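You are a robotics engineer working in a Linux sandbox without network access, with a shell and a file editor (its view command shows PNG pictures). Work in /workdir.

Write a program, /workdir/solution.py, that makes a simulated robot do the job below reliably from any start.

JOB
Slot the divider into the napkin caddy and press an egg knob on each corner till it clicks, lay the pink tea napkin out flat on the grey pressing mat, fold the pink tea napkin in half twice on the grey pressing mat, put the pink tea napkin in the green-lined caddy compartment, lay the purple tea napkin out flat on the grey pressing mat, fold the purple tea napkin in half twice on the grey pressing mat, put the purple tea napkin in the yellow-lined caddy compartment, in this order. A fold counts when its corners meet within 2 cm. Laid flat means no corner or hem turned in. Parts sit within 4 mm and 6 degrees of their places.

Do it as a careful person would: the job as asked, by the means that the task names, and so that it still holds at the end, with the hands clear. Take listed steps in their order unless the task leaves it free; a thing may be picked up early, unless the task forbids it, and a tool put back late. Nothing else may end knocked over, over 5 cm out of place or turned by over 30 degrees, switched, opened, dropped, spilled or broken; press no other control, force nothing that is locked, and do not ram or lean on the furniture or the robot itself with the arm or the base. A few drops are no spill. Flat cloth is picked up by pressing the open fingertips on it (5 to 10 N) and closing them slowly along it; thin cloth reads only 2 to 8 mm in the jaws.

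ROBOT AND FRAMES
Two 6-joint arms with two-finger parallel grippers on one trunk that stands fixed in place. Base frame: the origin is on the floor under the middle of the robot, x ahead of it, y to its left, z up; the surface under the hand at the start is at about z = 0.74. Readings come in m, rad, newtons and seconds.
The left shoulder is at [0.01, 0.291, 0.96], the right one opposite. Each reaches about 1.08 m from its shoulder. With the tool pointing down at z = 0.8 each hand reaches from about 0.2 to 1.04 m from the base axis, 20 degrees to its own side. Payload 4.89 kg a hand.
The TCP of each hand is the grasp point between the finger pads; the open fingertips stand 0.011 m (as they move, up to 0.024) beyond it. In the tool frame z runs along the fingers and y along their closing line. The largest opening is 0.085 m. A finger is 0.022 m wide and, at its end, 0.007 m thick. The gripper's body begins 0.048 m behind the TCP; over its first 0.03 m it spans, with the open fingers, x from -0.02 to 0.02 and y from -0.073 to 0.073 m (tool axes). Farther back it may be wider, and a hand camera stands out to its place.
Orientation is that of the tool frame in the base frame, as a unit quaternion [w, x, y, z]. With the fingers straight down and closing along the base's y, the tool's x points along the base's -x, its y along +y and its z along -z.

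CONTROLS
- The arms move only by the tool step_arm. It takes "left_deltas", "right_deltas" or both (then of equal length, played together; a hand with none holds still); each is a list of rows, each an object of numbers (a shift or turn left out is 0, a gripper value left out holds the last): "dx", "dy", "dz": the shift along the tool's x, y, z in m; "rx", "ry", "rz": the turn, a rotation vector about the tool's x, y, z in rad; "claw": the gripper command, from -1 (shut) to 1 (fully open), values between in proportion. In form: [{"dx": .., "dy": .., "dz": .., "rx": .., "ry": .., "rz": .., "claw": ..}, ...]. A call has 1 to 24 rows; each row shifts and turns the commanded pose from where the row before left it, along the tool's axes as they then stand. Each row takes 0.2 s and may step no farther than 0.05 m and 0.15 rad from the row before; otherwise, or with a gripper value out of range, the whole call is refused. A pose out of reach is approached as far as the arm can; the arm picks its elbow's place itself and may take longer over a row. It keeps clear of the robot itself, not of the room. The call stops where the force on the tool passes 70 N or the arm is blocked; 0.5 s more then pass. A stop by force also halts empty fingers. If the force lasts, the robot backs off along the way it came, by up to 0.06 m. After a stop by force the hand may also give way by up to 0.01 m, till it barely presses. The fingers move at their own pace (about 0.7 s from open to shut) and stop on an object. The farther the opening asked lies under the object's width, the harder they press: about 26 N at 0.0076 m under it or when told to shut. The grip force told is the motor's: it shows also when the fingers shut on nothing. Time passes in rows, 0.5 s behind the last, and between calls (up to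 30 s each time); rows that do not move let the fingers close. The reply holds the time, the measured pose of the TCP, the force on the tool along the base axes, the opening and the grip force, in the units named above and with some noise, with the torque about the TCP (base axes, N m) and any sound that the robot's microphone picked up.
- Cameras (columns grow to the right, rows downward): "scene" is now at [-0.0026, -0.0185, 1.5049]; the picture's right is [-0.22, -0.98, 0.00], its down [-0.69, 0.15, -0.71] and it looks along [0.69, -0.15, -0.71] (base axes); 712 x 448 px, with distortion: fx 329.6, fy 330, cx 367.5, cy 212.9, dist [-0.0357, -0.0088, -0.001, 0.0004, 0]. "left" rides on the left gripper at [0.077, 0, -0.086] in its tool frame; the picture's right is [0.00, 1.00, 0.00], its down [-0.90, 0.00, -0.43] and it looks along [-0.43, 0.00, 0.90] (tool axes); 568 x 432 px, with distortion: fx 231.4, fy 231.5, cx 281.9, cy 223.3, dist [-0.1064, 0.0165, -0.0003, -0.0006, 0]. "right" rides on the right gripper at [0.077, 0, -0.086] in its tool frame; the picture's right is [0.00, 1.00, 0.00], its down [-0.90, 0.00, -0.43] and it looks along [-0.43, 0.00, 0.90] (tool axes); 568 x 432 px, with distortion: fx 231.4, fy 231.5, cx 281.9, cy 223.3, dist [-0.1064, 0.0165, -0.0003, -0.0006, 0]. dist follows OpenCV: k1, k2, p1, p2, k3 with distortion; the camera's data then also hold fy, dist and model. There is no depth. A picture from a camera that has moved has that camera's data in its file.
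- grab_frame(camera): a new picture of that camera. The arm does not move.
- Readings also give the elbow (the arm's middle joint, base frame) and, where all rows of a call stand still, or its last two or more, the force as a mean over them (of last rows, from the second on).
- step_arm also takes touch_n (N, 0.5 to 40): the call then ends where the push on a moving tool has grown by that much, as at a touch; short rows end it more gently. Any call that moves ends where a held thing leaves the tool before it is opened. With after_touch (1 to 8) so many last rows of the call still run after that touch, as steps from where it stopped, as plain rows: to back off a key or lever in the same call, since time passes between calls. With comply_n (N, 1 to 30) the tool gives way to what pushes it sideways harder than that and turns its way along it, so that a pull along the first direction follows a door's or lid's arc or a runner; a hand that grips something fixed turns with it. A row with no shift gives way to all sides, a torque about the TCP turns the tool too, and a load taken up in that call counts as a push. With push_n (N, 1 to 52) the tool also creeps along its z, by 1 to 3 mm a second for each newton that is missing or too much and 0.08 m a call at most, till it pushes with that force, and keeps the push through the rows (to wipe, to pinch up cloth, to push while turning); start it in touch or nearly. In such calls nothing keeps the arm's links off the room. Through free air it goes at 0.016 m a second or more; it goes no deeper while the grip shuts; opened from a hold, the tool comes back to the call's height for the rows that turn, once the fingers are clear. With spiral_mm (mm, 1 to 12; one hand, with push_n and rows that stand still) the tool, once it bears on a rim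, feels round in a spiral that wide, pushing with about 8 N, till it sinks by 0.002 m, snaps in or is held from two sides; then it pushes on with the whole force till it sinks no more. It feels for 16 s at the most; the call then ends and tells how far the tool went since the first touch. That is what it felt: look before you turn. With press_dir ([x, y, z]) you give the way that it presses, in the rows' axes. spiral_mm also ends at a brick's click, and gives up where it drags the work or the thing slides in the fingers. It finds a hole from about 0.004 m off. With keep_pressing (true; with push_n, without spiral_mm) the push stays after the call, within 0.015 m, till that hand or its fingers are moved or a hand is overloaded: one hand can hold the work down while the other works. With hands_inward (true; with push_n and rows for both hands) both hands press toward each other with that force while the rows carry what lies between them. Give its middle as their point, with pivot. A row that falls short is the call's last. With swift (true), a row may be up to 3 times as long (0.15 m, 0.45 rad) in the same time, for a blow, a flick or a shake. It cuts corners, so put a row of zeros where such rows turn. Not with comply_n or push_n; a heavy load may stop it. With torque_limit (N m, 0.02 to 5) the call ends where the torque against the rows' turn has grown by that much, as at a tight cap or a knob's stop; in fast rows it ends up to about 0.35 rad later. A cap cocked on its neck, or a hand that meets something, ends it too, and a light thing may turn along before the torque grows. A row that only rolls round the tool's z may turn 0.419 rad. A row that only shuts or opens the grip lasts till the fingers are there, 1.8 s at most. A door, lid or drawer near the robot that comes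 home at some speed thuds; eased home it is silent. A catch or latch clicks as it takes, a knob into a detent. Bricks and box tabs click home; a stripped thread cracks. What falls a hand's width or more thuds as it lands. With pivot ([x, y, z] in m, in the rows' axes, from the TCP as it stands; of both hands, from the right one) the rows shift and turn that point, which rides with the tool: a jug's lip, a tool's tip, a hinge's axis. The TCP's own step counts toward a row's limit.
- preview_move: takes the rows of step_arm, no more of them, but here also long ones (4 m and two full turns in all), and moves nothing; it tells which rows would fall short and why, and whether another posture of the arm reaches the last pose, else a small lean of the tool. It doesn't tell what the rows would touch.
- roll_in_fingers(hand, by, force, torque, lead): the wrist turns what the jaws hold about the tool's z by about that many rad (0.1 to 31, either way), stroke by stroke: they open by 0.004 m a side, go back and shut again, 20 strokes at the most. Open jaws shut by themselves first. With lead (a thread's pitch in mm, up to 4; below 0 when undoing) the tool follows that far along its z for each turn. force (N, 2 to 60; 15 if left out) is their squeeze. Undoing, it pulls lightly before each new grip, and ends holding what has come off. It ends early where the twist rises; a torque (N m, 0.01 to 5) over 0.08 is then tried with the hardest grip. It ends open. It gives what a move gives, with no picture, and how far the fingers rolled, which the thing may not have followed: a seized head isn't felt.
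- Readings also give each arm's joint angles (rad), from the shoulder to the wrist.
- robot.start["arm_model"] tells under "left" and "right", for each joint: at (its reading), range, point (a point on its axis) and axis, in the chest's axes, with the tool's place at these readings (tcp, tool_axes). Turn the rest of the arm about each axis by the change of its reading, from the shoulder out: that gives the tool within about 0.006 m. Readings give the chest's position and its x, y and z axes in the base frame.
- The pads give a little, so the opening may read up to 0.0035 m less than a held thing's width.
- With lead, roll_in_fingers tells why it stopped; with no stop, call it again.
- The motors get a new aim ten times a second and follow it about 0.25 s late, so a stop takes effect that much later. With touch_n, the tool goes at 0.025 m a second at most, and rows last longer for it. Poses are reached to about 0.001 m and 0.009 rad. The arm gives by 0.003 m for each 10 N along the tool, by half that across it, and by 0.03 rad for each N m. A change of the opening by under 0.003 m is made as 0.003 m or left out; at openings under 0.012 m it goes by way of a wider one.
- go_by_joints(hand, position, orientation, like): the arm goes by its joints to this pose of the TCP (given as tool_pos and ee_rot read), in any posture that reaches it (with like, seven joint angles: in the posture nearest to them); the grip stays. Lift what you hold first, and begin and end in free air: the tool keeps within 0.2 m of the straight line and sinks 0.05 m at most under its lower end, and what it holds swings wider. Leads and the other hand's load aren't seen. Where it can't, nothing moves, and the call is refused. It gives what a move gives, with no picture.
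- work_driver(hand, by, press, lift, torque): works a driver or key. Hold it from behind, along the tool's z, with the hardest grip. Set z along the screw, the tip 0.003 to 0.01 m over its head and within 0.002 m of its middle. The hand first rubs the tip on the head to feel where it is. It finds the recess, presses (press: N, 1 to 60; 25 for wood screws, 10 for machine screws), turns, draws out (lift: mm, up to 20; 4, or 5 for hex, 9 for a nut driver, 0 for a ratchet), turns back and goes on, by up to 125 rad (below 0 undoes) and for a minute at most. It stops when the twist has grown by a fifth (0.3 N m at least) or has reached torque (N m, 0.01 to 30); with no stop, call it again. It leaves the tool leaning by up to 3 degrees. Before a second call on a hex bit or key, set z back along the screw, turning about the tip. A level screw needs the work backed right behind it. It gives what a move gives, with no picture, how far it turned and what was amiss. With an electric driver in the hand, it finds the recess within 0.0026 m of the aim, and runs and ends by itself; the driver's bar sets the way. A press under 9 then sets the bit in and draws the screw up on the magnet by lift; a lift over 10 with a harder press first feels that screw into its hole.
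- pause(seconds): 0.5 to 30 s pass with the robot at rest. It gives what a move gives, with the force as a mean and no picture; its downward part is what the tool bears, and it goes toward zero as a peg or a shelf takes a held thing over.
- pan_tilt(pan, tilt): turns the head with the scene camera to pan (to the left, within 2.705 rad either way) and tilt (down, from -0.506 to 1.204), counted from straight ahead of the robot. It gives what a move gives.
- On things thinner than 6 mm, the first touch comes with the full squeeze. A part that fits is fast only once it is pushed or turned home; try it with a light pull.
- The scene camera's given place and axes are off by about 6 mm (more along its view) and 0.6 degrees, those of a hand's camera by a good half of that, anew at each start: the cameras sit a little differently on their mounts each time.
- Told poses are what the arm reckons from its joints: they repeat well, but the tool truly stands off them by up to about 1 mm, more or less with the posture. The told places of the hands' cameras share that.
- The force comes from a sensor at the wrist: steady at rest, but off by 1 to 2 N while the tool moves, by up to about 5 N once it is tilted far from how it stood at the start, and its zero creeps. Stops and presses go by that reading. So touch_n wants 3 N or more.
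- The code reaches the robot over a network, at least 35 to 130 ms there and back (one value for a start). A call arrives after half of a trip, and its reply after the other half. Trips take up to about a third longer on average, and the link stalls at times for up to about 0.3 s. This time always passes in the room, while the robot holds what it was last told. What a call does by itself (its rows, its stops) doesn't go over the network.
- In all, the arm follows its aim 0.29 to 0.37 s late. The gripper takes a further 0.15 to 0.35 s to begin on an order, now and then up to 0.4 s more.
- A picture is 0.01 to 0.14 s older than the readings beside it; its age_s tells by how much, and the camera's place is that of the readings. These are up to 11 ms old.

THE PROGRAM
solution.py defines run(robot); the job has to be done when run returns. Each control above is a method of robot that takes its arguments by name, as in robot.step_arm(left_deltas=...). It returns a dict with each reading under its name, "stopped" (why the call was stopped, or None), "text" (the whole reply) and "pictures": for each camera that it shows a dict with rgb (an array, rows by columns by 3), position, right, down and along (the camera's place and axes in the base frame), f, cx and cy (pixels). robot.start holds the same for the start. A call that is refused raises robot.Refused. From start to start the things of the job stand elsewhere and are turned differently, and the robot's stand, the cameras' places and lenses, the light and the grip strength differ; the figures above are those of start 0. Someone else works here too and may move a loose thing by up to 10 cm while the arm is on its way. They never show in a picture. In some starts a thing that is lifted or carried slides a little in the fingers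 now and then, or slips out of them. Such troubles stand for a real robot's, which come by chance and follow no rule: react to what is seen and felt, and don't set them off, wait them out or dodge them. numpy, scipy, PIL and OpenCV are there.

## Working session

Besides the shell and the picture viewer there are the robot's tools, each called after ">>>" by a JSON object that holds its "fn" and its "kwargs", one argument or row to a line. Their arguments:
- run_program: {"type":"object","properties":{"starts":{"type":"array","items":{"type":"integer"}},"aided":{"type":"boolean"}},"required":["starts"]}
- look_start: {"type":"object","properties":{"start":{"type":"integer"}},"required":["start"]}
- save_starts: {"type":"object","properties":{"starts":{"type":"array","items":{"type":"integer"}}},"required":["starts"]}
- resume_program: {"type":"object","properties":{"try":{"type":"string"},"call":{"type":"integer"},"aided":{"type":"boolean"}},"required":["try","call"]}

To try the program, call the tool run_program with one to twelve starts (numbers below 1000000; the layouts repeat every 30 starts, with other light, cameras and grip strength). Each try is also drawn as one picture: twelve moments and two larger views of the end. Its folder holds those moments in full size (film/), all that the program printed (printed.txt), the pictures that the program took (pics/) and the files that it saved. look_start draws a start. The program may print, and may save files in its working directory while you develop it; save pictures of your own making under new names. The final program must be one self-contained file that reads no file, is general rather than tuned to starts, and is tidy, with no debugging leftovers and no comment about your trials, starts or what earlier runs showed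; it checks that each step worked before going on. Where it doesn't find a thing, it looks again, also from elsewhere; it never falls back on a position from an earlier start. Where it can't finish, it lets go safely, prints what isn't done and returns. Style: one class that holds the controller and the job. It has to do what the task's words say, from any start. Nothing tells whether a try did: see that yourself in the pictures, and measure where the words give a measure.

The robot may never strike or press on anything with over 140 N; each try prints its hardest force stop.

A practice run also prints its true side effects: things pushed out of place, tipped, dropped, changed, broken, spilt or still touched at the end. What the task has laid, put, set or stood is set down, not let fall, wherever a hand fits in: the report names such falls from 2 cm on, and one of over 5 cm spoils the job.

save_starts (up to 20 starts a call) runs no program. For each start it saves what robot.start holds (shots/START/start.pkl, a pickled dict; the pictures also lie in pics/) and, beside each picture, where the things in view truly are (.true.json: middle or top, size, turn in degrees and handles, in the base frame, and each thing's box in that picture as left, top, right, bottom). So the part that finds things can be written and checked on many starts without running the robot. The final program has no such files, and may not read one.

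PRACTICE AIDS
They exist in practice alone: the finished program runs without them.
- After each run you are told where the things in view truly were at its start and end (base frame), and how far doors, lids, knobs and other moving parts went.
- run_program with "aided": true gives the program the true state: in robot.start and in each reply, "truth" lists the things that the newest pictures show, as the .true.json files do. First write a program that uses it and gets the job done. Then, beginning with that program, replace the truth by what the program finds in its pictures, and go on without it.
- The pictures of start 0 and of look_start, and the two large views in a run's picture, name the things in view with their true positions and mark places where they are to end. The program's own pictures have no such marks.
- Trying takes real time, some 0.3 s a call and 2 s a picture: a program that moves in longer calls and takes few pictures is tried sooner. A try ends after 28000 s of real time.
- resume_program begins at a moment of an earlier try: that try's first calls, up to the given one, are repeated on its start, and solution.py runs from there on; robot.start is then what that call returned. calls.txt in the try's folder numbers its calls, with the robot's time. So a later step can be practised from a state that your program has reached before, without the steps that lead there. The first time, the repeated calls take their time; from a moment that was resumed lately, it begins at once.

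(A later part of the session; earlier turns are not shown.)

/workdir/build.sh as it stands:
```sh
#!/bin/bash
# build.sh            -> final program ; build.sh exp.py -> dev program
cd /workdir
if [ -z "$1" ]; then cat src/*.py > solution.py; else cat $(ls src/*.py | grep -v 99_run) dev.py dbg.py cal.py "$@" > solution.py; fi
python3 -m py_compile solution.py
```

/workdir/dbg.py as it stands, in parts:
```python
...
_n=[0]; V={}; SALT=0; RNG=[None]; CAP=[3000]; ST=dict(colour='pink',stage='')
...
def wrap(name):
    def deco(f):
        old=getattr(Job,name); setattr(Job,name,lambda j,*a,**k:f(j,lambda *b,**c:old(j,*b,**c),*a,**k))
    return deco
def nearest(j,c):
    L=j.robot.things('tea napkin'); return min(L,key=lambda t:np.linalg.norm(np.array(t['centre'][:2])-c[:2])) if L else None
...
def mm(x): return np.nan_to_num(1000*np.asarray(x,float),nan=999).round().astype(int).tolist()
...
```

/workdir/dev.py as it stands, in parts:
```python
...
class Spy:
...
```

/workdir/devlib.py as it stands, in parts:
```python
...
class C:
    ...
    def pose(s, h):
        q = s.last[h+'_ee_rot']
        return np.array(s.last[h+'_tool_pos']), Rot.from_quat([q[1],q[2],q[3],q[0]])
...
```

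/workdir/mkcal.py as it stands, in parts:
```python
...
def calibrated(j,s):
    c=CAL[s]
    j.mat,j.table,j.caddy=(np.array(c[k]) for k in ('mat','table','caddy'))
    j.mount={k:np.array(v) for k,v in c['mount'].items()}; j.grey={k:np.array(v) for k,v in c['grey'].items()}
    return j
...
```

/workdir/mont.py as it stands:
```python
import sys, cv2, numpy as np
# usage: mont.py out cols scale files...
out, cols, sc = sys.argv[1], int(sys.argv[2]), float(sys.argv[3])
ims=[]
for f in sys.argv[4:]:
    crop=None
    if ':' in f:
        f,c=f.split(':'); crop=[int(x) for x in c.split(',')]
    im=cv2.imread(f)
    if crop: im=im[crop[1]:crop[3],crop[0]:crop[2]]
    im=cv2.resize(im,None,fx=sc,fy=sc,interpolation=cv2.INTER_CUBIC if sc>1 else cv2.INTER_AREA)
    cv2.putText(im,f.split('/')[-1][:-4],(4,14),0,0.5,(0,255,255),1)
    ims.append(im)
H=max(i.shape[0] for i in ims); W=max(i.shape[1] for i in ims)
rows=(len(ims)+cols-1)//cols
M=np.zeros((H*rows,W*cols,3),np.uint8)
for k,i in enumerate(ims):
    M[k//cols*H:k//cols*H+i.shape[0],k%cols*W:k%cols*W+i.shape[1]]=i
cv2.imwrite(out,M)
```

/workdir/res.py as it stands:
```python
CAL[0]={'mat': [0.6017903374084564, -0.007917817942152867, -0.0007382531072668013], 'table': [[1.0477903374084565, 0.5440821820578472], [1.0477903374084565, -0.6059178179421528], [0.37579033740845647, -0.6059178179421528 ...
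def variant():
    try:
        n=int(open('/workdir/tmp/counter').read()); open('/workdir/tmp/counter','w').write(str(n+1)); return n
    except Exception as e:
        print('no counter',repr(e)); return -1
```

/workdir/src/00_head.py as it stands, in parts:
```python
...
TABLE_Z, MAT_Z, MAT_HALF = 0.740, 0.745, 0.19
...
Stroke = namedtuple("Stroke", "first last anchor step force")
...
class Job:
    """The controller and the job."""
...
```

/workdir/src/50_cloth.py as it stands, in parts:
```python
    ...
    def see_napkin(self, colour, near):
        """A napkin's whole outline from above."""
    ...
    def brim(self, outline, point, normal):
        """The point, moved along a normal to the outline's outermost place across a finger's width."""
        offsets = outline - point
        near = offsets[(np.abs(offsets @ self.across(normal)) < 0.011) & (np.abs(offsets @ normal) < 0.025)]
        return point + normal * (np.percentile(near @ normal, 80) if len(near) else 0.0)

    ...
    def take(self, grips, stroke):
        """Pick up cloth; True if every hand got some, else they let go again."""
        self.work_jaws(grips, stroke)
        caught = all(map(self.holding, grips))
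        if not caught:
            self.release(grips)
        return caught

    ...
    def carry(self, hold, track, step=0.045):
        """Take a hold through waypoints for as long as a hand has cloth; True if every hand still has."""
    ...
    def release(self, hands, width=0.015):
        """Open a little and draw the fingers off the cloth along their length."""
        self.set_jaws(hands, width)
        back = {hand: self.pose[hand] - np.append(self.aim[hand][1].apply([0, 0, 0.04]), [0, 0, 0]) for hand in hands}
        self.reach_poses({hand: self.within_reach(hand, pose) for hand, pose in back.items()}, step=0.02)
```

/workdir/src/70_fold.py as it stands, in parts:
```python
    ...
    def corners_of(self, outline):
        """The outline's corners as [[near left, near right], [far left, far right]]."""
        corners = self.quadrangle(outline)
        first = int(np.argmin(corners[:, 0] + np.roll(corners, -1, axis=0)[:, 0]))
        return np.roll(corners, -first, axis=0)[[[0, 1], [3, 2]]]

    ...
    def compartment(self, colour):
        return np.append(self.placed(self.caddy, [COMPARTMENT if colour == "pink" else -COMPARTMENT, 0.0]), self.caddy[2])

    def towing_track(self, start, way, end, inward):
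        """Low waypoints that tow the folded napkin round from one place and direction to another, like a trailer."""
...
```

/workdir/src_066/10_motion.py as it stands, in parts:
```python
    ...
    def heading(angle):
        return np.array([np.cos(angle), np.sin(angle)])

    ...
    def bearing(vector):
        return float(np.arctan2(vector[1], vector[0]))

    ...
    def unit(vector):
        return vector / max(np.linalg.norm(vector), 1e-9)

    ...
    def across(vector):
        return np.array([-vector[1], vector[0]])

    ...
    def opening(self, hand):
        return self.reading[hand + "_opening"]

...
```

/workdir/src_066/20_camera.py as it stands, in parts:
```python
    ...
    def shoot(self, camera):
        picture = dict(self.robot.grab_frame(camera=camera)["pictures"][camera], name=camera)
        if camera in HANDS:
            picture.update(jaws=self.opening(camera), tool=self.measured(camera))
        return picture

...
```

```bash
cd /workdir; cat > e38.py <<'E'
def local(j,n,e):
    C=np.array(n['own_corners']); o=ST.setdefault('order',np.argsort(C[:,2])); D=(C-C.mean(0))[o]; D=np.c_[D[:,:2]@e,D[:,:2]@j.across(e),D[:,2]]
    return '%d u %s v %s z %s top %s'%(1000*np.linalg.norm(D[:,None]-D,axis=2).max(),mm(D[:,0]),mm(D[:,1]),mm(C[o,2]-MAT_Z),mm(n['top_z']-MAT_Z))
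def snap(j,tag,h='right'):
    e=j.heading(j.pose['right'][3]-np.pi/2) if tag!='start' else np.array([1.,0])
    p=j.shoot(h); _n[0]+=1; n=nearest(j,j.pose['right'] if tag!='start' else j.mat); cv2.imwrite('p%02d_%s.png'%(_n[0],tag),p['rgb'][::-1,::-1,::-1] if h=='left' else p['rgb'][...,::-1])
    print(tag,round(1000*j.opening('right'),1),n and local(j,n,e))
VAR=[Stroke(.050,0.,-.038,.0,10.),Stroke(.040,0.,-.028,.0,10.),Stroke(.040,0.,-.028,-.002,10.),Stroke(.040,0.,-.028,.0015,10.)]
def run(robot):
    r=Spy(robot); j=calibrated(Job(r),0); n=variant(); K=VAR[n]; print(K)
    o=j.see_napkin('pink',j.mat[:2]); near,far=j.corners_of(o); print(local(j,nearest(j,j.mat),np.array([1.,0])))
    normal=j.unit(np.sum(far-near,axis=0)+j.across(far[1]-far[0]+near[1]-near[0])); crest=j.brim(o,far.mean(0),normal)
    grips={'right':(crest,normal,j.bearing(normal)+np.pi/2,0.)}
    if not j.take(grips,K): return print('miss')
    snap(j,'up')
    middle,hold=j.hold(grips,K)
    centre,inward=j.compartment('pink')[:2],j.heading(j.wrap(j.caddy[2],np.pi)-np.pi/2)
    track=j.towing_track(middle,normal,centre-.14*inward,inward); turn,end=track[-1][3],.085+K.anchor
    X=[(*(centre+w*inward),z,turn) for w,z in ((-0.124, 0.02), (-0.122, 0.05), (-0.115, 0.075), (-0.08, 0.075), (-0.01, 0.05),(end + 0.008, 0.03), (end, 0.018))]
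    for tag,T in (('turn',track),('in',X)):
        j.carry(hold,T,.02); snap(j,tag)
    j.release(hold); snap(j,'free')
E
echo 0 > tmp/counter; ./build.sh res.py e38.py
```

```text
(no output)
```

>>> {"fn": "resume_program", "kwargs": {
  "try": "runs/058_start101",
  "call": 222,
  "aided": true
}}

```text
start 101: the program ran to its end; ended at 494 s after 16 calls; force stops 0; side effects: none; picture: runs/067_start101/film.png
truly, at the start (base frame, m): napkin caddy middle [0.665, -0.361, 0.76], turned -95.0 degrees; caddy divider middle [0.65, 0.036, 0.771], turned -86.0 degrees; egg knob middle [0.514, -0.034, 0.76], turned -151.0 degrees; egg knob middle [0.57, -0.08, 0.76], turned 134.0 degrees; egg knob middle [0.606, -0.007, 0.76], turned -26.0 degrees; egg knob middle [0.701, -0.14, 0.76], turned -57.0 degrees; tea napkin middle [0.506, 0.327, 0.757], its own corners [[0.542, 0.425, 0.741], [0.526, 0.315, 0.741], [0.496, 0.209, 0.741], [0.467, 0.281, 0.753]], 19% lying open; grey pressing mat top [0.603, -0.008, 0.745], turned -90.0 degrees; green-lined caddy compartment top [0.57, -0.352, 0.748], turned -95.0 degrees; tea napkin middle [0.778, 0.372, 0.755], its own corners [[0.652, 0.384, 0.747], [0.749, 0.355, 0.741], [0.877, 0.328, 0.741], [0.794, 0.495, 0.741]], 30% lying open; yellow-lined caddy compartment top [0.761, -0.37, 0.748], turned -95.0 degrees
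truly, at the end (base frame, m): napkin caddy middle [0.665, -0.362, 0.76], turned -95.0 degrees; caddy divider middle [0.664, -0.362, 0.778], turned -95.0 degrees; egg knob middle [0.462, -0.427, 0.788], turned 160.0 degrees; egg knob middle [0.477, -0.26, 0.788], turned 112.0 degrees; egg knob middle [0.852, -0.464, 0.788], turned -64.0 degrees; egg knob middle [0.868, -0.296, 0.788], turned -72.0 degrees; tea napkin middle [0.57, -0.358, 0.753], its own corners [[0.5, -0.301, 0.757], [0.496, -0.291, 0.76], [0.492, -0.289, 0.752], [0.513, -0.284, 0.749]], 25% lying open; grey pressing mat top [0.603, -0.008, 0.745], turned -90.0 degrees; green-lined caddy compartment top [0.569, -0.353, 0.748], turned -95.0 degrees; tea napkin middle [0.778, 0.372, 0.755], its own corners [[0.652, 0.384, 0.747], [0.749, 0.355, 0.741], [0.877, 0.328, 0.741], [0.794, 0.495, 0.741]], 30% lying open; yellow-lined caddy compartment top [0.76, -0.371, 0.748], turned -95.0 degrees
Stroke(first=0.05, last=0.0, anchor=-0.038, step=0.0, force=10.0)
19 u [6, -2, -2, -1] v [10, -8, 2, -5] z [1, 3, 6, 9] top 23
up 2.4 19 u [4, -3, 0, -1] v [11, -7, 1, -5] z [1, 3, 7, 9] top 37
turn 2.4 19 u [-2, -4, 8, -2] v [12, -8, 0, -4] z [1, 3, 9, 12] top 42
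in 2.4 22 u [-8, -2, 10, 0] v [12, -9, 1, -4] z [4, 7, 12, 15] top 41
free 15.2 22 u [-8, -1, 10, 0] v [12, -8, 1, -4] z [4, 7, 12, 15] top 31
```

>>> {"fn": "resume_program", "kwargs": {
  "try": "runs/058_start101",
  "call": 222,
  "aided": true
}}

```text
start 101: the program ran to its end; ended at 493 s after 16 calls; force stops 0; side effects: none; picture: runs/068_start101/film.png
truly, at the start (base frame, m): napkin caddy middle [0.665, -0.361, 0.76], turned -95.0 degrees; caddy divider middle [0.65, 0.036, 0.771], turned -86.0 degrees; egg knob middle [0.514, -0.034, 0.76], turned -151.0 degrees; egg knob middle [0.57, -0.08, 0.76], turned 134.0 degrees; egg knob middle [0.606, -0.007, 0.76], turned -26.0 degrees; egg knob middle [0.701, -0.14, 0.76], turned -57.0 degrees; tea napkin middle [0.506, 0.327, 0.757], its own corners [[0.542, 0.425, 0.741], [0.526, 0.315, 0.741], [0.496, 0.209, 0.741], [0.467, 0.281, 0.753]], 19% lying open; grey pressing mat top [0.603, -0.008, 0.745], turned -90.0 degrees; green-lined caddy compartment top [0.57, -0.352, 0.748], turned -95.0 degrees; tea napkin middle [0.778, 0.372, 0.755], its own corners [[0.652, 0.384, 0.747], [0.749, 0.355, 0.741], [0.877, 0.328, 0.741], [0.794, 0.495, 0.741]], 30% lying open; yellow-lined caddy compartment top [0.761, -0.37, 0.748], turned -95.0 degrees
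truly, at the end (base frame, m): napkin caddy middle [0.665, -0.362, 0.76], turned -95.0 degrees; caddy divider middle [0.664, -0.362, 0.778], turned -95.0 degrees; egg knob middle [0.462, -0.427, 0.788], turned 160.0 degrees; egg knob middle [0.477, -0.26, 0.788], turned 112.0 degrees; egg knob middle [0.852, -0.464, 0.788], turned -64.0 degrees; egg knob middle [0.868, -0.296, 0.788], turned -72.0 degrees; tea napkin middle [0.572, -0.354, 0.752], its own corners [[0.501, -0.294, 0.753], [0.513, -0.27, 0.762], [0.513, -0.263, 0.752], [0.526, -0.279, 0.749]], 27% lying open; grey pressing mat top [0.603, -0.008, 0.745], turned -90.0 degrees; green-lined caddy compartment top [0.569, -0.353, 0.748], turned -95.0 degrees; tea napkin middle [0.778, 0.372, 0.755], its own corners [[0.652, 0.384, 0.747], [0.749, 0.355, 0.741], [0.877, 0.328, 0.741], [0.794, 0.495, 0.741]], 30% lying open; yellow-lined caddy compartment top [0.76, -0.371, 0.748], turned -95.0 degrees
Stroke(first=0.04, last=0.0, anchor=-0.028, step=0.0, force=10.0)
19 u [6, -2, -2, -1] v [10, -8, 2, -5] z [1, 3, 6, 9] top 23
up 2.0 20 u [5, -6, 2, -1] v [12, -5, -1, -5] z [1, 3, 8, 10] top 37
turn 2.0 24 u [0, -10, 14, -4] v [13, -4, -6, -3] z [1, 3, 8, 12] top 41
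in 2.0 34 u [1, -14, 19, -7] v [13, -1, -11, -1] z [4, 7, 8, 17] top 38
free 14.9 33 u [1, -13, 19, -6] v [13, -1, -11, -1] z [4, 7, 8, 17] top 23
```

>>> {"fn": "resume_program", "kwargs": {
  "try": "runs/058_start101",
  "call": 222,
  "aided": true
}}

```text
start 101: the program ran to its end; ended at 493 s after 16 calls; force stops 0; side effects: none; picture: runs/069_start101/film.png
truly, at the start (base frame, m): napkin caddy middle [0.665, -0.361, 0.76], turned -95.0 degrees; caddy divider middle [0.65, 0.036, 0.771], turned -86.0 degrees; egg knob middle [0.514, -0.034, 0.76], turned -151.0 degrees; egg knob middle [0.57, -0.08, 0.76], turned 134.0 degrees; egg knob middle [0.606, -0.007, 0.76], turned -26.0 degrees; egg knob middle [0.701, -0.14, 0.76], turned -57.0 degrees; tea napkin middle [0.506, 0.327, 0.757], its own corners [[0.542, 0.425, 0.741], [0.526, 0.315, 0.741], [0.496, 0.209, 0.741], [0.467, 0.281, 0.753]], 19% lying open; grey pressing mat top [0.603, -0.008, 0.745], turned -90.0 degrees; green-lined caddy compartment top [0.57, -0.352, 0.748], turned -95.0 degrees; tea napkin middle [0.778, 0.372, 0.755], its own corners [[0.652, 0.384, 0.747], [0.749, 0.355, 0.741], [0.877, 0.328, 0.741], [0.794, 0.495, 0.741]], 30% lying open; yellow-lined caddy compartment top [0.761, -0.37, 0.748], turned -95.0 degrees
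truly, at the end (base frame, m): napkin caddy middle [0.665, -0.362, 0.76], turned -95.0 degrees; caddy divider middle [0.664, -0.362, 0.778], turned -95.0 degrees; egg knob middle [0.462, -0.427, 0.788], turned 160.0 degrees; egg knob middle [0.477, -0.26, 0.788], turned 112.0 degrees; egg knob middle [0.852, -0.464, 0.788], turned -64.0 degrees; egg knob middle [0.868, -0.296, 0.788], turned -72.0 degrees; tea napkin middle [0.574, -0.352, 0.752], its own corners [[0.499, -0.297, 0.751], [0.51, -0.273, 0.761], [0.512, -0.265, 0.752], [0.528, -0.278, 0.749]], 27% lying open; grey pressing mat top [0.603, -0.008, 0.745], turned -90.0 degrees; green-lined caddy compartment top [0.569, -0.353, 0.748], turned -95.0 degrees; tea napkin middle [0.778, 0.372, 0.755], its own corners [[0.652, 0.384, 0.747], [0.749, 0.355, 0.741], [0.877, 0.328, 0.741], [0.794, 0.495, 0.741]], 30% lying open; yellow-lined caddy compartment top [0.76, -0.371, 0.748], turned -95.0 degrees
Stroke(first=0.04, last=0.0, anchor=-0.028, step=-0.002, force=10.0)
19 u [6, -2, -2, -1] v [10, -8, 2, -5] z [1, 3, 6, 9] top 23
up 1.6 20 u [4, -4, -1, 1] v [12, -6, 1, -6] z [1, 3, 7, 9] top 28
turn 1.6 29 u [-2, -11, 17, -4] v [14, -3, -7, -4] z [1, 4, 8, 12] top 31
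in 1.6 35 u [-1, -14, 20, -5] v [15, -2, -12, -2] z [4, 7, 7, 16] top 31
free 14.9 34 u [-2, -13, 20, -5] v [16, -1, -12, -3] z [4, 7, 6, 16] top 23
```

```bash
cd /workdir; ls runs/067_start101 runs/067_start101/film; python3 mont.py tmp/m.png 4 0.7 runs/067_start101/p0*.png runs/068_start101/p0*.png
```

```text
runs/067_start101:
calls.txt
d01.pkl
d01.png
film
film.png
log.txt
p02_up.png
p03_turn.png
p04_in.png
p05_free.png
pics
printed.txt
solution.py

runs/067_start101/film:
00_459s.png
01_459s.png
02_459s.png
03_487s.png
04_487s.png
05_487s.png
06_487s.png
07_487s.png
08_487s.png
09_494s.png
10_494s.png
11_494s.png
```

View /workdir/tmp/m.png

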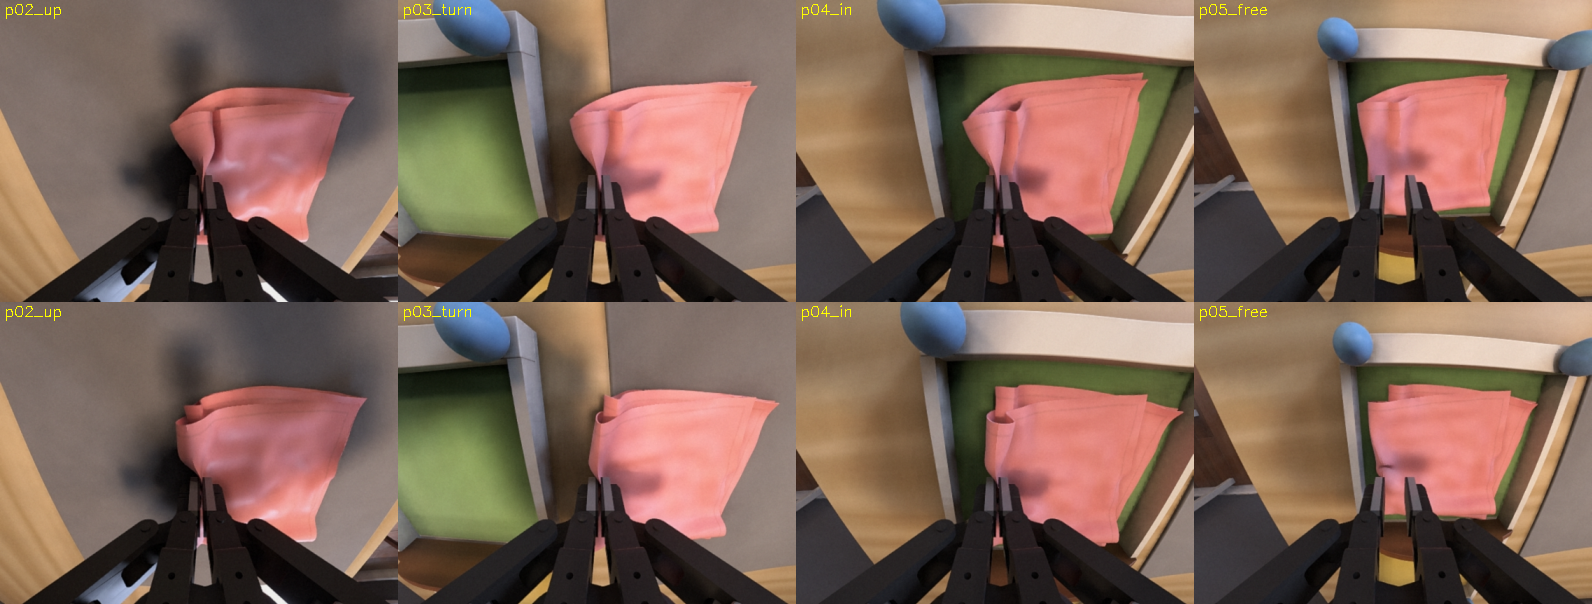

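```bash
cd /workdir; python3 - <<'E'
s=open('e38.py').read(); head=s[:s.index('VAR=')]
open('lib38.py','w').write(head)
E
cat > e39.py <<'E'
def run(robot):
    r=Spy(robot); j=calibrated(Job(r),0); n=variant()
    o=j.see_napkin('pink',j.mat[:2]); near,far=j.corners_of(o); print(n,local(j,nearest(j,j.mat),np.array([1.,0])))
    normal=j.unit(np.sum(far-near,axis=0)+j.across(far[1]-far[0]+near[1]-near[0]))
    centre,inward=j.compartment('pink')[:2],j.heading(j.wrap(j.caddy[2],np.pi)-np.pi/2)
    if n in (0,1):
        K=Stroke(.05,0.,-.042,.0025,10.)
        tip,back=(near[1],far[0]) if n==0 else (far[0],near[1]); d=j.unit(tip-back)
        grips={'right':(tip,d,j.wrap(j.bearing(d)+np.pi/2,np.pi),0.)}
        if not j.take(grips,K): return print('miss')
        snap(j,'up'); middle,hold=j.hold(grips,K)
        way=j.heading(j.bearing(inward)+(-np.pi/4 if n==0 else 3*np.pi/4)); turn=j.wrap(j.bearing(way)-j.bearing(d))
        j.carry(hold,[(*middle,.04,0.),(*(middle-.02*d),.12,0.),(*(middle-.07*d),.19,0.),(*(middle-.07*d),.25,0.)]); snap(j,'hang')
        j.carry(hold,[(*(centre-.075*way),.25,turn),(*(centre-.075*way),.18,turn)]); snap(j,'over')
        j.carry(hold,[(*(centre+w*way),z,turn) for w,z in ((-.03,.15),(.02,.10),(.06,.05),(.08,.012))],.025); snap(j,'in')
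    else:
        K=Stroke(.05,0.,-.038,.001,10.)
        crest=j.brim(o,far[1]+.04*j.unit(far[0]-far[1]),normal); grips={'right':(crest,normal,j.bearing(normal)+np.pi/2,0.)}
        if not j.take(grips,K): return print('miss')
        snap(j,'up'); middle,hold=j.hold(grips,K); centre=centre-.037*j.across(inward)
        track=j.towing_track(middle,normal,centre-.14*inward,inward); turn,end=track[-1][3],.085+K.anchor
        X=[(*(centre+w*inward),z,turn) for w,z in ((-0.124, 0.02), (-0.122, 0.05), (-0.115, 0.075), (-0.08, 0.075), (-0.01, 0.05),(end + 0.008, 0.03), (end, 0.018))]
        for tag,T in (('turn',track),('in',X)):
            j.carry(hold,T,.02); snap(j,tag)
    j.release(hold); snap(j,'free'); j.see_napkin('pink',centre)
E
echo 0 > tmp/counter; ./build.sh res.py lib38.py e39.py
```

```text
(no output)
```

>>> {"fn": "resume_program", "kwargs": {
  "try": "runs/058_start101",
  "call": 222,
  "aided": true
}}

```text
start 101: the program ran to its end; ended at 495 s after 20 calls; force stops 0; side effects: none; picture: runs/070_start101/film.png
truly, at the start (base frame, m): napkin caddy middle [0.665, -0.361, 0.76], turned -95.0 degrees; caddy divider middle [0.65, 0.036, 0.771], turned -86.0 degrees; egg knob middle [0.514, -0.034, 0.76], turned -151.0 degrees; egg knob middle [0.57, -0.08, 0.76], turned 134.0 degrees; egg knob middle [0.606, -0.007, 0.76], turned -26.0 degrees; egg knob middle [0.701, -0.14, 0.76], turned -57.0 degrees; tea napkin middle [0.506, 0.327, 0.757], its own corners [[0.542, 0.425, 0.741], [0.526, 0.315, 0.741], [0.496, 0.209, 0.741], [0.467, 0.281, 0.753]], 19% lying open; grey pressing mat top [0.603, -0.008, 0.745], turned -90.0 degrees; green-lined caddy compartment top [0.57, -0.352, 0.748], turned -95.0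 degrees; tea napkin middle [0.778, 0.372, 0.755], its own corners [[0.652, 0.384, 0.747], [0.749, 0.355, 0.741], [0.877, 0.328, 0.741], [0.794, 0.495, 0.741]], 30% lying open; yellow-lined caddy compartment top [0.761, -0.37, 0.748], turned -95.0 degrees
truly, at the end (base frame, m): napkin caddy middle [0.665, -0.362, 0.76], turned -95.0 degrees; caddy divider middle [0.664, -0.362, 0.778], turned -95.0 degrees; egg knob middle [0.462, -0.427, 0.788], turned 160.0 degrees; egg knob middle [0.477, -0.26, 0.788], turned 112.0 degrees; egg knob middle [0.852, -0.464, 0.788], turned -64.0 degrees; egg knob middle [0.868, -0.296, 0.788], turned -72.0 degrees; tea napkin middle [0.562, -0.34, 0.759], its own corners [[0.492, -0.411, 0.758], [0.492, -0.416, 0.762], [0.493, -0.417, 0.749], [0.571, -0.268, 0.752]], 25% lying open; grey pressing mat top [0.603, -0.008, 0.745], turned -90.0 degrees; green-lined caddy compartment top [0.569, -0.353, 0.748], turned -95.0 degrees; tea napkin middle [0.778, 0.372, 0.755], its own corners [[0.652, 0.384, 0.747], [0.749, 0.355, 0.741], [0.877, 0.328, 0.741], [0.794, 0.495, 0.741]], 30% lying open; yellow-lined caddy compartment top [0.76, -0.371, 0.748], turned -95.0 degrees
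0 19 u [6, -2, -2, -1] v [10, -8, 2, -5] z [1, 3, 6, 9] top 23
up 2.7 33 u [10, -4, -4, -2] v [-6, 3, 0, 3] z [1, 20, 29, 31] top 31
hang 2.7 270 u [53, -17, -19, -17] v [45, -14, -17, -14] z [13, 256, 265, 267] top 267
over 2.7 176 u [0, 0, -1, 1] v [-38, 14, 11, 14] z [29, 187, 196, 198] top 198
in 3.2 150 u [-100, 34, 33, 34] v [-49, 18, 14, 17] z [11, 20, 28, 30] top 46
free 15.2 168 u [-116, 40, 36, 40] v [-47, 18, 13, 16] z [7, 4, 13, 17] top 41
```

>>> {"fn": "resume_program", "kwargs": {
  "try": "runs/058_start101",
  "call": 222,
  "aided": true
}}

```text
start 101: the program ran to its end; ended at 496 s after 20 calls; force stops 0; side effects: none; picture: runs/071_start101/film.png
truly, at the start (base frame, m): napkin caddy middle [0.665, -0.361, 0.76], turned -95.0 degrees; caddy divider middle [0.65, 0.036, 0.771], turned -86.0 degrees; egg knob middle [0.514, -0.034, 0.76], turned -151.0 degrees; egg knob middle [0.57, -0.08, 0.76], turned 134.0 degrees; egg knob middle [0.606, -0.007, 0.76], turned -26.0 degrees; egg knob middle [0.701, -0.14, 0.76], turned -57.0 degrees; tea napkin middle [0.506, 0.327, 0.757], its own corners [[0.542, 0.425, 0.741], [0.526, 0.315, 0.741], [0.496, 0.209, 0.741], [0.467, 0.281, 0.753]], 19% lying open; grey pressing mat top [0.603, -0.008, 0.745], turned -90.0 degrees; green-lined caddy compartment top [0.57, -0.352, 0.748], turned -95.0 degrees; tea napkin middle [0.778, 0.372, 0.755], its own corners [[0.652, 0.384, 0.747], [0.749, 0.355, 0.741], [0.877, 0.328, 0.741], [0.794, 0.495, 0.741]], 30% lying open; yellow-lined caddy compartment top [0.761, -0.37, 0.748], turned -95.0 degrees
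truly, at the end (base frame, m): napkin caddy middle [0.665, -0.362, 0.76], turned -95.0 degrees; caddy divider middle [0.664, -0.362, 0.778], turned -95.0 degrees; egg knob middle [0.462, -0.427, 0.788], turned 160.0 degrees; egg knob middle [0.478, -0.26, 0.788], turned 112.0 degrees; egg knob middle [0.852, -0.464, 0.788], turned -64.0 degrees; egg knob middle [0.868, -0.296, 0.788], turned -72.0 degrees; tea napkin middle [0.596, -0.328, 0.76], its own corners [[0.523, -0.371, 0.751], [0.521, -0.384, 0.757], [0.527, -0.376, 0.749], [0.55, -0.367, 0.749]], 19% lying open; grey pressing mat top [0.603, -0.008, 0.745], turned -90.0 degrees; green-lined caddy compartment top [0.569, -0.353, 0.748], turned -95.0 degrees; tea napkin middle [0.778, 0.372, 0.755], its own corners [[0.652, 0.384, 0.747], [0.749, 0.355, 0.741], [0.877, 0.328, 0.741], [0.794, 0.495, 0.741]], 30% lying open; yellow-lined caddy compartment top [0.76, -0.371, 0.748], turned -95.0 degrees
1 19 u [6, -2, -2, -1] v [10, -8, 2, -5] z [1, 3, 6, 9] top 23
up 2.4 19 u [-11, 8, -1, 4] v [-3, 4, -4, 2] z [1, 4, 6, 11] top 38
hang 2.4 29 u [-17, -3, 8, 12] v [2, 0, -6, 4] z [88, 81, 97, 86] top 274
over 2.4 34 u [-20, -3, 9, 14] v [3, 1, -6, 2] z [20, 13, 29, 17] top 206
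in 2.4 34 u [-20, 4, 3, 13] v [6, -1, -7, 2] z [4, 4, 6, 12] top 58
free 14.4 34 u [-20, 3, 3, 13] v [7, -1, -7, 1] z [4, 4, 6, 12] top 50
```

>>> {"fn": "resume_program", "kwargs": {
  "try": "runs/058_start101",
  "call": 222,
  "aided": true
}}

```text
start 101: the program ran to its end; ended at 496 s after 18 calls; force stops 0; side effects: none; picture: runs/072_start101/film.png
truly, at the start (base frame, m): napkin caddy middle [0.665, -0.361, 0.76], turned -95.0 degrees; caddy divider middle [0.65, 0.036, 0.771], turned -86.0 degrees; egg knob middle [0.514, -0.034, 0.76], turned -151.0 degrees; egg knob middle [0.57, -0.08, 0.76], turned 134.0 degrees; egg knob middle [0.606, -0.007, 0.76], turned -26.0 degrees; egg knob middle [0.701, -0.14, 0.76], turned -57.0 degrees; tea napkin middle [0.506, 0.327, 0.757], its own corners [[0.542, 0.425, 0.741], [0.526, 0.315, 0.741], [0.496, 0.209, 0.741], [0.467, 0.281, 0.753]], 19% lying open; grey pressing mat top [0.603, -0.008, 0.745], turned -90.0 degrees; green-lined caddy compartment top [0.57, -0.352, 0.748], turned -95.0 degrees; tea napkin middle [0.778, 0.372, 0.755], its own corners [[0.652, 0.384, 0.747], [0.749, 0.355, 0.741], [0.877, 0.328, 0.741], [0.794, 0.495, 0.741]], 30% lying open; yellow-lined caddy compartment top [0.761, -0.37, 0.748], turned -95.0 degrees
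truly, at the end (base frame, m): napkin caddy middle [0.665, -0.362, 0.76], turned -95.0 degrees; caddy divider middle [0.664, -0.362, 0.778], turned -95.0 degrees; egg knob middle [0.462, -0.427, 0.788], turned 160.0 degrees; egg knob middle [0.478, -0.26, 0.788], turned 112.0 degrees; egg knob middle [0.852, -0.464, 0.788], turned -64.0 degrees; egg knob middle [0.868, -0.296, 0.788], turned -72.0 degrees; tea napkin middle [0.566, -0.36, 0.753], its own corners [[0.493, -0.297, 0.754], [0.486, -0.301, 0.758], [0.485, -0.29, 0.752], [0.507, -0.296, 0.749]], 26% lying open; grey pressing mat top [0.603, -0.008, 0.745], turned -90.0 degrees; green-lined caddy compartment top [0.569, -0.353, 0.748], turned -95.0 degrees; tea napkin middle [0.778, 0.372, 0.755], its own corners [[0.652, 0.384, 0.747], [0.749, 0.355, 0.741], [0.877, 0.328, 0.741], [0.794, 0.495, 0.741]], 30% lying open; yellow-lined caddy compartment top [0.76, -0.371, 0.748], turned -95.0 degrees
2 19 u [6, -2, -2, -1] v [10, -8, 2, -5] z [1, 3, 6, 9] top 23
up 3.2 19 u [5, -5, -1, 0] v [11, -6, 1, -6] z [1, 3, 6, 9] top 37
turn 3.2 22 u [1, -5, 1, 3] v [14, -8, 0, -6] z [1, 3, 8, 10] top 41
in 3.2 23 u [-2, -6, 2, 5] v [14, -8, 0, -6] z [4, 7, 10, 13] top 39
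free 15.2 23 u [-1, -5, 1, 6] v [14, -8, 0, -6] z [4, 7, 9, 13] top 22
```

```bash
cd /workdir; python3 mont.py tmp/m.png 5 0.56 runs/070_start101/p0*.png runs/071_start101/p0*.png runs/072_start101/p0*.png
```

```text
(no output)
```

View /workdir/tmp/m.png

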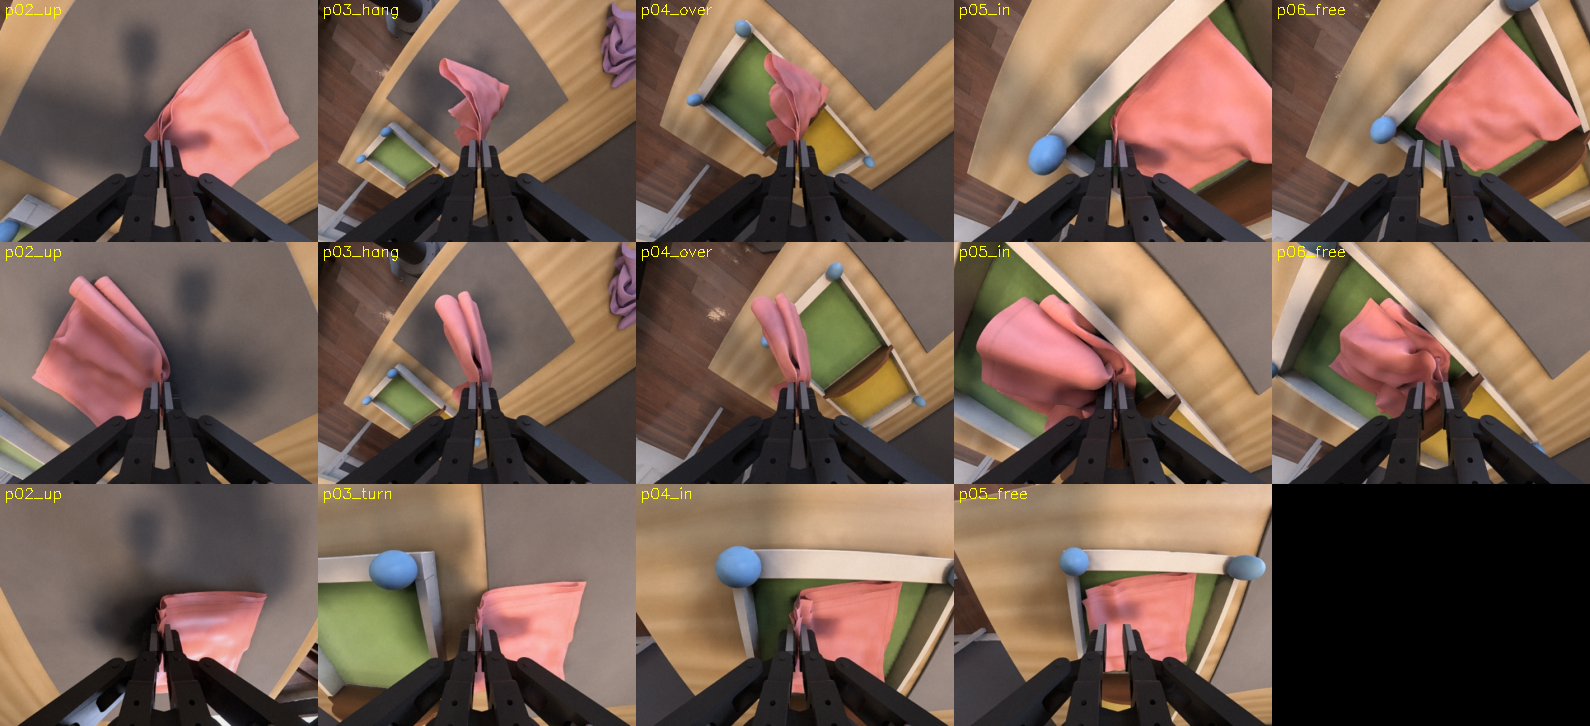

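```bash
cd /workdir; cat > e40.py <<'E'
VAR=[(.025,Stroke(.05,0.,-.038,.001,10.),.02),(.033,Stroke(.044,0.,-.032,.001,10.),.01),(.033,Stroke(.056,0.,-.044,.001,10.),.01)]
def run(robot):
    r=Spy(robot); j=calibrated(Job(r),0); n=variant(); inset,K,low=VAR[n]
    o=j.see_napkin('pink',j.mat[:2]); near,far=j.corners_of(o); print(VAR[n],local(j,nearest(j,j.mat),np.array([1.,0])))
    normal=j.unit(np.sum(far-near,axis=0)+j.across(far[1]-far[0]+near[1]-near[0]))
    centre,inward=j.compartment('pink')[:2],j.heading(j.wrap(j.caddy[2],np.pi)-np.pi/2)
    crest=j.brim(o,far[1]+inset*j.unit(far[0]-far[1]),normal); grips={'right':(crest,normal,j.bearing(normal)+np.pi/2,0.)}
    if not j.take(grips,K): return print('miss')
    print('bite',j.opening('right')); middle,hold=j.hold(grips,K); centre=centre-(.075-inset)*j.across(inward)
    track=[(x,y,low,t) for x,y,_,t in j.towing_track(middle,normal,centre-.14*inward,inward)]; turn,end=track[-1][3],.085+K.anchor
    X=[(*(centre+w*inward),z,turn) for w,z in ((-0.124, 0.02), (-0.122, 0.05), (-0.115, 0.075), (-0.08, 0.075), (-0.01, 0.05),(end + 0.008, 0.03), (end, 0.018))]
    j.carry(hold,track,.02); snap(j,'turn'); j.carry(hold,X,.02)
    j.release(hold); snap(j,'free'); j.see_napkin('pink',j.compartment('pink')[:2])
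E
echo 0 > tmp/counter; ./build.sh res.py lib38.py e40.py
```

```text
(no output)
```

>>> {"fn": "resume_program", "kwargs": {
  "try": "runs/058_start101",
  "call": 222,
  "aided": true
}}

```text
start 101: the program ran to its end; ended at 496 s after 16 calls; force stops 0; side effects: none; picture: runs/073_start101/film.png
truly, at the start (base frame, m): napkin caddy middle [0.665, -0.361, 0.76], turned -95.0 degrees; caddy divider middle [0.65, 0.036, 0.771], turned -86.0 degrees; egg knob middle [0.514, -0.034, 0.76], turned -151.0 degrees; egg knob middle [0.57, -0.08, 0.76], turned 134.0 degrees; egg knob middle [0.606, -0.007, 0.76], turned -26.0 degrees; egg knob middle [0.701, -0.14, 0.76], turned -57.0 degrees; tea napkin middle [0.506, 0.327, 0.757], its own corners [[0.542, 0.425, 0.741], [0.526, 0.315, 0.741], [0.496, 0.209, 0.741], [0.467, 0.281, 0.753]], 19% lying open; grey pressing mat top [0.603, -0.008, 0.745], turned -90.0 degrees; green-lined caddy compartment top [0.57, -0.352, 0.748], turned -95.0 degrees; tea napkin middle [0.778, 0.372, 0.755], its own corners [[0.652, 0.384, 0.747], [0.749, 0.355, 0.741], [0.877, 0.328, 0.741], [0.794, 0.495, 0.741]], 30% lying open; yellow-lined caddy compartment top [0.761, -0.37, 0.748], turned -95.0 degrees
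truly, at the end (base frame, m): napkin caddy middle [0.665, -0.362, 0.76], turned -95.0 degrees; caddy divider middle [0.664, -0.362, 0.778], turned -95.0 degrees; egg knob middle [0.462, -0.427, 0.788], turned 160.0 degrees; egg knob middle [0.477, -0.26, 0.788], turned 112.0 degrees; egg knob middle [0.852, -0.464, 0.788], turned -64.0 degrees; egg knob middle [0.868, -0.296, 0.788], turned -72.0 degrees; tea napkin middle [0.552, -0.338, 0.754], its own corners [[0.484, -0.297, 0.784], [0.483, -0.296, 0.786], [0.489, -0.271, 0.776], [0.486, -0.278, 0.75]], 25% lying open; grey pressing mat top [0.603, -0.008, 0.745], turned -90.0 degrees; green-lined caddy compartment top [0.569, -0.353, 0.748], turned -95.0 degrees; tea napkin middle [0.778, 0.372, 0.755], its own corners [[0.652, 0.384, 0.747], [0.749, 0.355, 0.741], [0.877, 0.328, 0.741], [0.794, 0.495, 0.741]], 30% lying open; yellow-lined caddy compartment top [0.76, -0.371, 0.748], turned -95.0 degrees
(0.025, Stroke(first=0.05, last=0.0, anchor=-0.038, step=0.001, force=10.0), 0.02) 19 u [6, -2, -2, -1] v [10, -8, 2, -5] z [1, 3, 6, 9] top 23
bite 0.0072
turn 7.6 28 u [-7, -10, 7, 10] v [14, -4, -2, -8] z [1, 4, 6, 7] top 39
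free 15.6 40 u [-8, -15, 12, 11] v [0, 2, 0, -2] z [5, 31, 39, 41] top 41
```

>>> {"fn": "resume_program", "kwargs": {
  "try": "runs/058_start101",
  "call": 222,
  "aided": true
}}

```text
start 101: the program ran to its end; ended at 496 s after 16 calls; force stops 0; side effects: none; picture: runs/074_start101/film.png
truly, at the start (base frame, m): napkin caddy middle [0.665, -0.361, 0.76], turned -95.0 degrees; caddy divider middle [0.65, 0.036, 0.771], turned -86.0 degrees; egg knob middle [0.514, -0.034, 0.76], turned -151.0 degrees; egg knob middle [0.57, -0.08, 0.76], turned 134.0 degrees; egg knob middle [0.606, -0.007, 0.76], turned -26.0 degrees; egg knob middle [0.701, -0.14, 0.76], turned -57.0 degrees; tea napkin middle [0.506, 0.327, 0.757], its own corners [[0.542, 0.425, 0.741], [0.526, 0.315, 0.741], [0.496, 0.209, 0.741], [0.467, 0.281, 0.753]], 19% lying open; grey pressing mat top [0.603, -0.008, 0.745], turned -90.0 degrees; green-lined caddy compartment top [0.57, -0.352, 0.748], turned -95.0 degrees; tea napkin middle [0.778, 0.372, 0.755], its own corners [[0.652, 0.384, 0.747], [0.749, 0.355, 0.741], [0.877, 0.328, 0.741], [0.794, 0.495, 0.741]], 30% lying open; yellow-lined caddy compartment top [0.761, -0.37, 0.748], turned -95.0 degrees
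truly, at the end (base frame, m): napkin caddy middle [0.665, -0.362, 0.76], turned -95.0 degrees; caddy divider middle [0.664, -0.362, 0.778], turned -95.0 degrees; egg knob middle [0.462, -0.427, 0.788], turned 160.0 degrees; egg knob middle [0.478, -0.26, 0.788], turned 112.0 degrees; egg knob middle [0.852, -0.464, 0.788], turned -64.0 degrees; egg knob middle [0.868, -0.296, 0.788], turned -72.0 degrees; tea napkin middle [0.563, -0.354, 0.753], its own corners [[0.494, -0.286, 0.754], [0.487, -0.291, 0.758], [0.487, -0.279, 0.752], [0.502, -0.294, 0.749]], 25% lying open; grey pressing mat top [0.603, -0.008, 0.745], turned -90.0 degrees; green-lined caddy compartment top [0.569, -0.353, 0.748], turned -95.0 degrees; tea napkin middle [0.778, 0.372, 0.755], its own corners [[0.652, 0.384, 0.747], [0.749, 0.355, 0.741], [0.877, 0.328, 0.741], [0.794, 0.495, 0.741]], 30% lying open; yellow-lined caddy compartment top [0.76, -0.371, 0.748], turned -95.0 degrees
(0.033, Stroke(first=0.044, last=0.0, anchor=-0.032, step=0.001, force=10.0), 0.01) 19 u [6, -2, -2, -1] v [10, -8, 2, -5] z [1, 3, 6, 9] top 23
bite 0.0036
turn 3.6 22 u [8, -7, -1, 0] v [11, -5, 0, -6] z [1, 3, 8, 9] top 31
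free 14.4 21 u [6, -8, -2, 4] v [10, -6, 1, -5] z [4, 7, 9, 13] top 26
```

>>> {"fn": "resume_program", "kwargs": {
  "try": "runs/058_start101",
  "call": 222,
  "aided": true
}}

```text
start 101: the program ran to its end; ended at 497 s after 17 calls; force stops 0; side effects: none; picture: runs/075_start101/film.png
truly, at the start (base frame, m): napkin caddy middle [0.665, -0.361, 0.76], turned -95.0 degrees; caddy divider middle [0.65, 0.036, 0.771], turned -86.0 degrees; egg knob middle [0.514, -0.034, 0.76], turned -151.0 degrees; egg knob middle [0.57, -0.08, 0.76], turned 134.0 degrees; egg knob middle [0.606, -0.007, 0.76], turned -26.0 degrees; egg knob middle [0.701, -0.14, 0.76], turned -57.0 degrees; tea napkin middle [0.506, 0.327, 0.757], its own corners [[0.542, 0.425, 0.741], [0.526, 0.315, 0.741], [0.496, 0.209, 0.741], [0.467, 0.281, 0.753]], 19% lying open; grey pressing mat top [0.603, -0.008, 0.745], turned -90.0 degrees; green-lined caddy compartment top [0.57, -0.352, 0.748], turned -95.0 degrees; tea napkin middle [0.778, 0.372, 0.755], its own corners [[0.652, 0.384, 0.747], [0.749, 0.355, 0.741], [0.877, 0.328, 0.741], [0.794, 0.495, 0.741]], 30% lying open; yellow-lined caddy compartment top [0.761, -0.37, 0.748], turned -95.0 degrees
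truly, at the end (base frame, m): napkin caddy middle [0.665, -0.362, 0.76], turned -95.0 degrees; caddy divider middle [0.664, -0.362, 0.778], turned -95.0 degrees; egg knob middle [0.462, -0.427, 0.788], turned 160.0 degrees; egg knob middle [0.478, -0.26, 0.788], turned 112.0 degrees; egg knob middle [0.852, -0.464, 0.788], turned -64.0 degrees; egg knob middle [0.868, -0.296, 0.788], turned -72.0 degrees; tea napkin middle [0.565, -0.353, 0.753], its own corners [[0.494, -0.288, 0.754], [0.486, -0.292, 0.759], [0.486, -0.282, 0.752], [0.506, -0.291, 0.749]], 25% lying open; grey pressing mat top [0.603, -0.008, 0.745], turned -90.0 degrees; green-lined caddy compartment top [0.569, -0.353, 0.748], turned -95.0 degrees; tea napkin middle [0.778, 0.372, 0.755], its own corners [[0.652, 0.384, 0.747], [0.749, 0.355, 0.741], [0.877, 0.328, 0.741], [0.794, 0.495, 0.741]], 30% lying open; yellow-lined caddy compartment top [0.76, -0.371, 0.748], turned -95.0 degrees
(0.033, Stroke(first=0.056, last=0.0, anchor=-0.044, step=0.001, force=10.0), 0.01) 19 u [6, -2, -2, -1] v [10, -8, 2, -5] z [1, 3, 6, 9] top 23
bite 0.0036
turn 3.6 21 u [2, -5, 1, 2] v [13, -6, -1, -6] z [1, 4, 9, 10] top 37
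free 15.6 22 u [2, -6, 0, 4] v [13, -8, 1, -6] z [4, 7, 9, 14] top 27
```

```bash
cd /workdir; python3 mont.py tmp/m.png 3 0.8 runs/073_start101/{p0*.png,d04.png} runs/074_start101/{p0*.png,d04.png} runs/075_start101/{p0*.png,d04.png}
```

```text
(no output)
```

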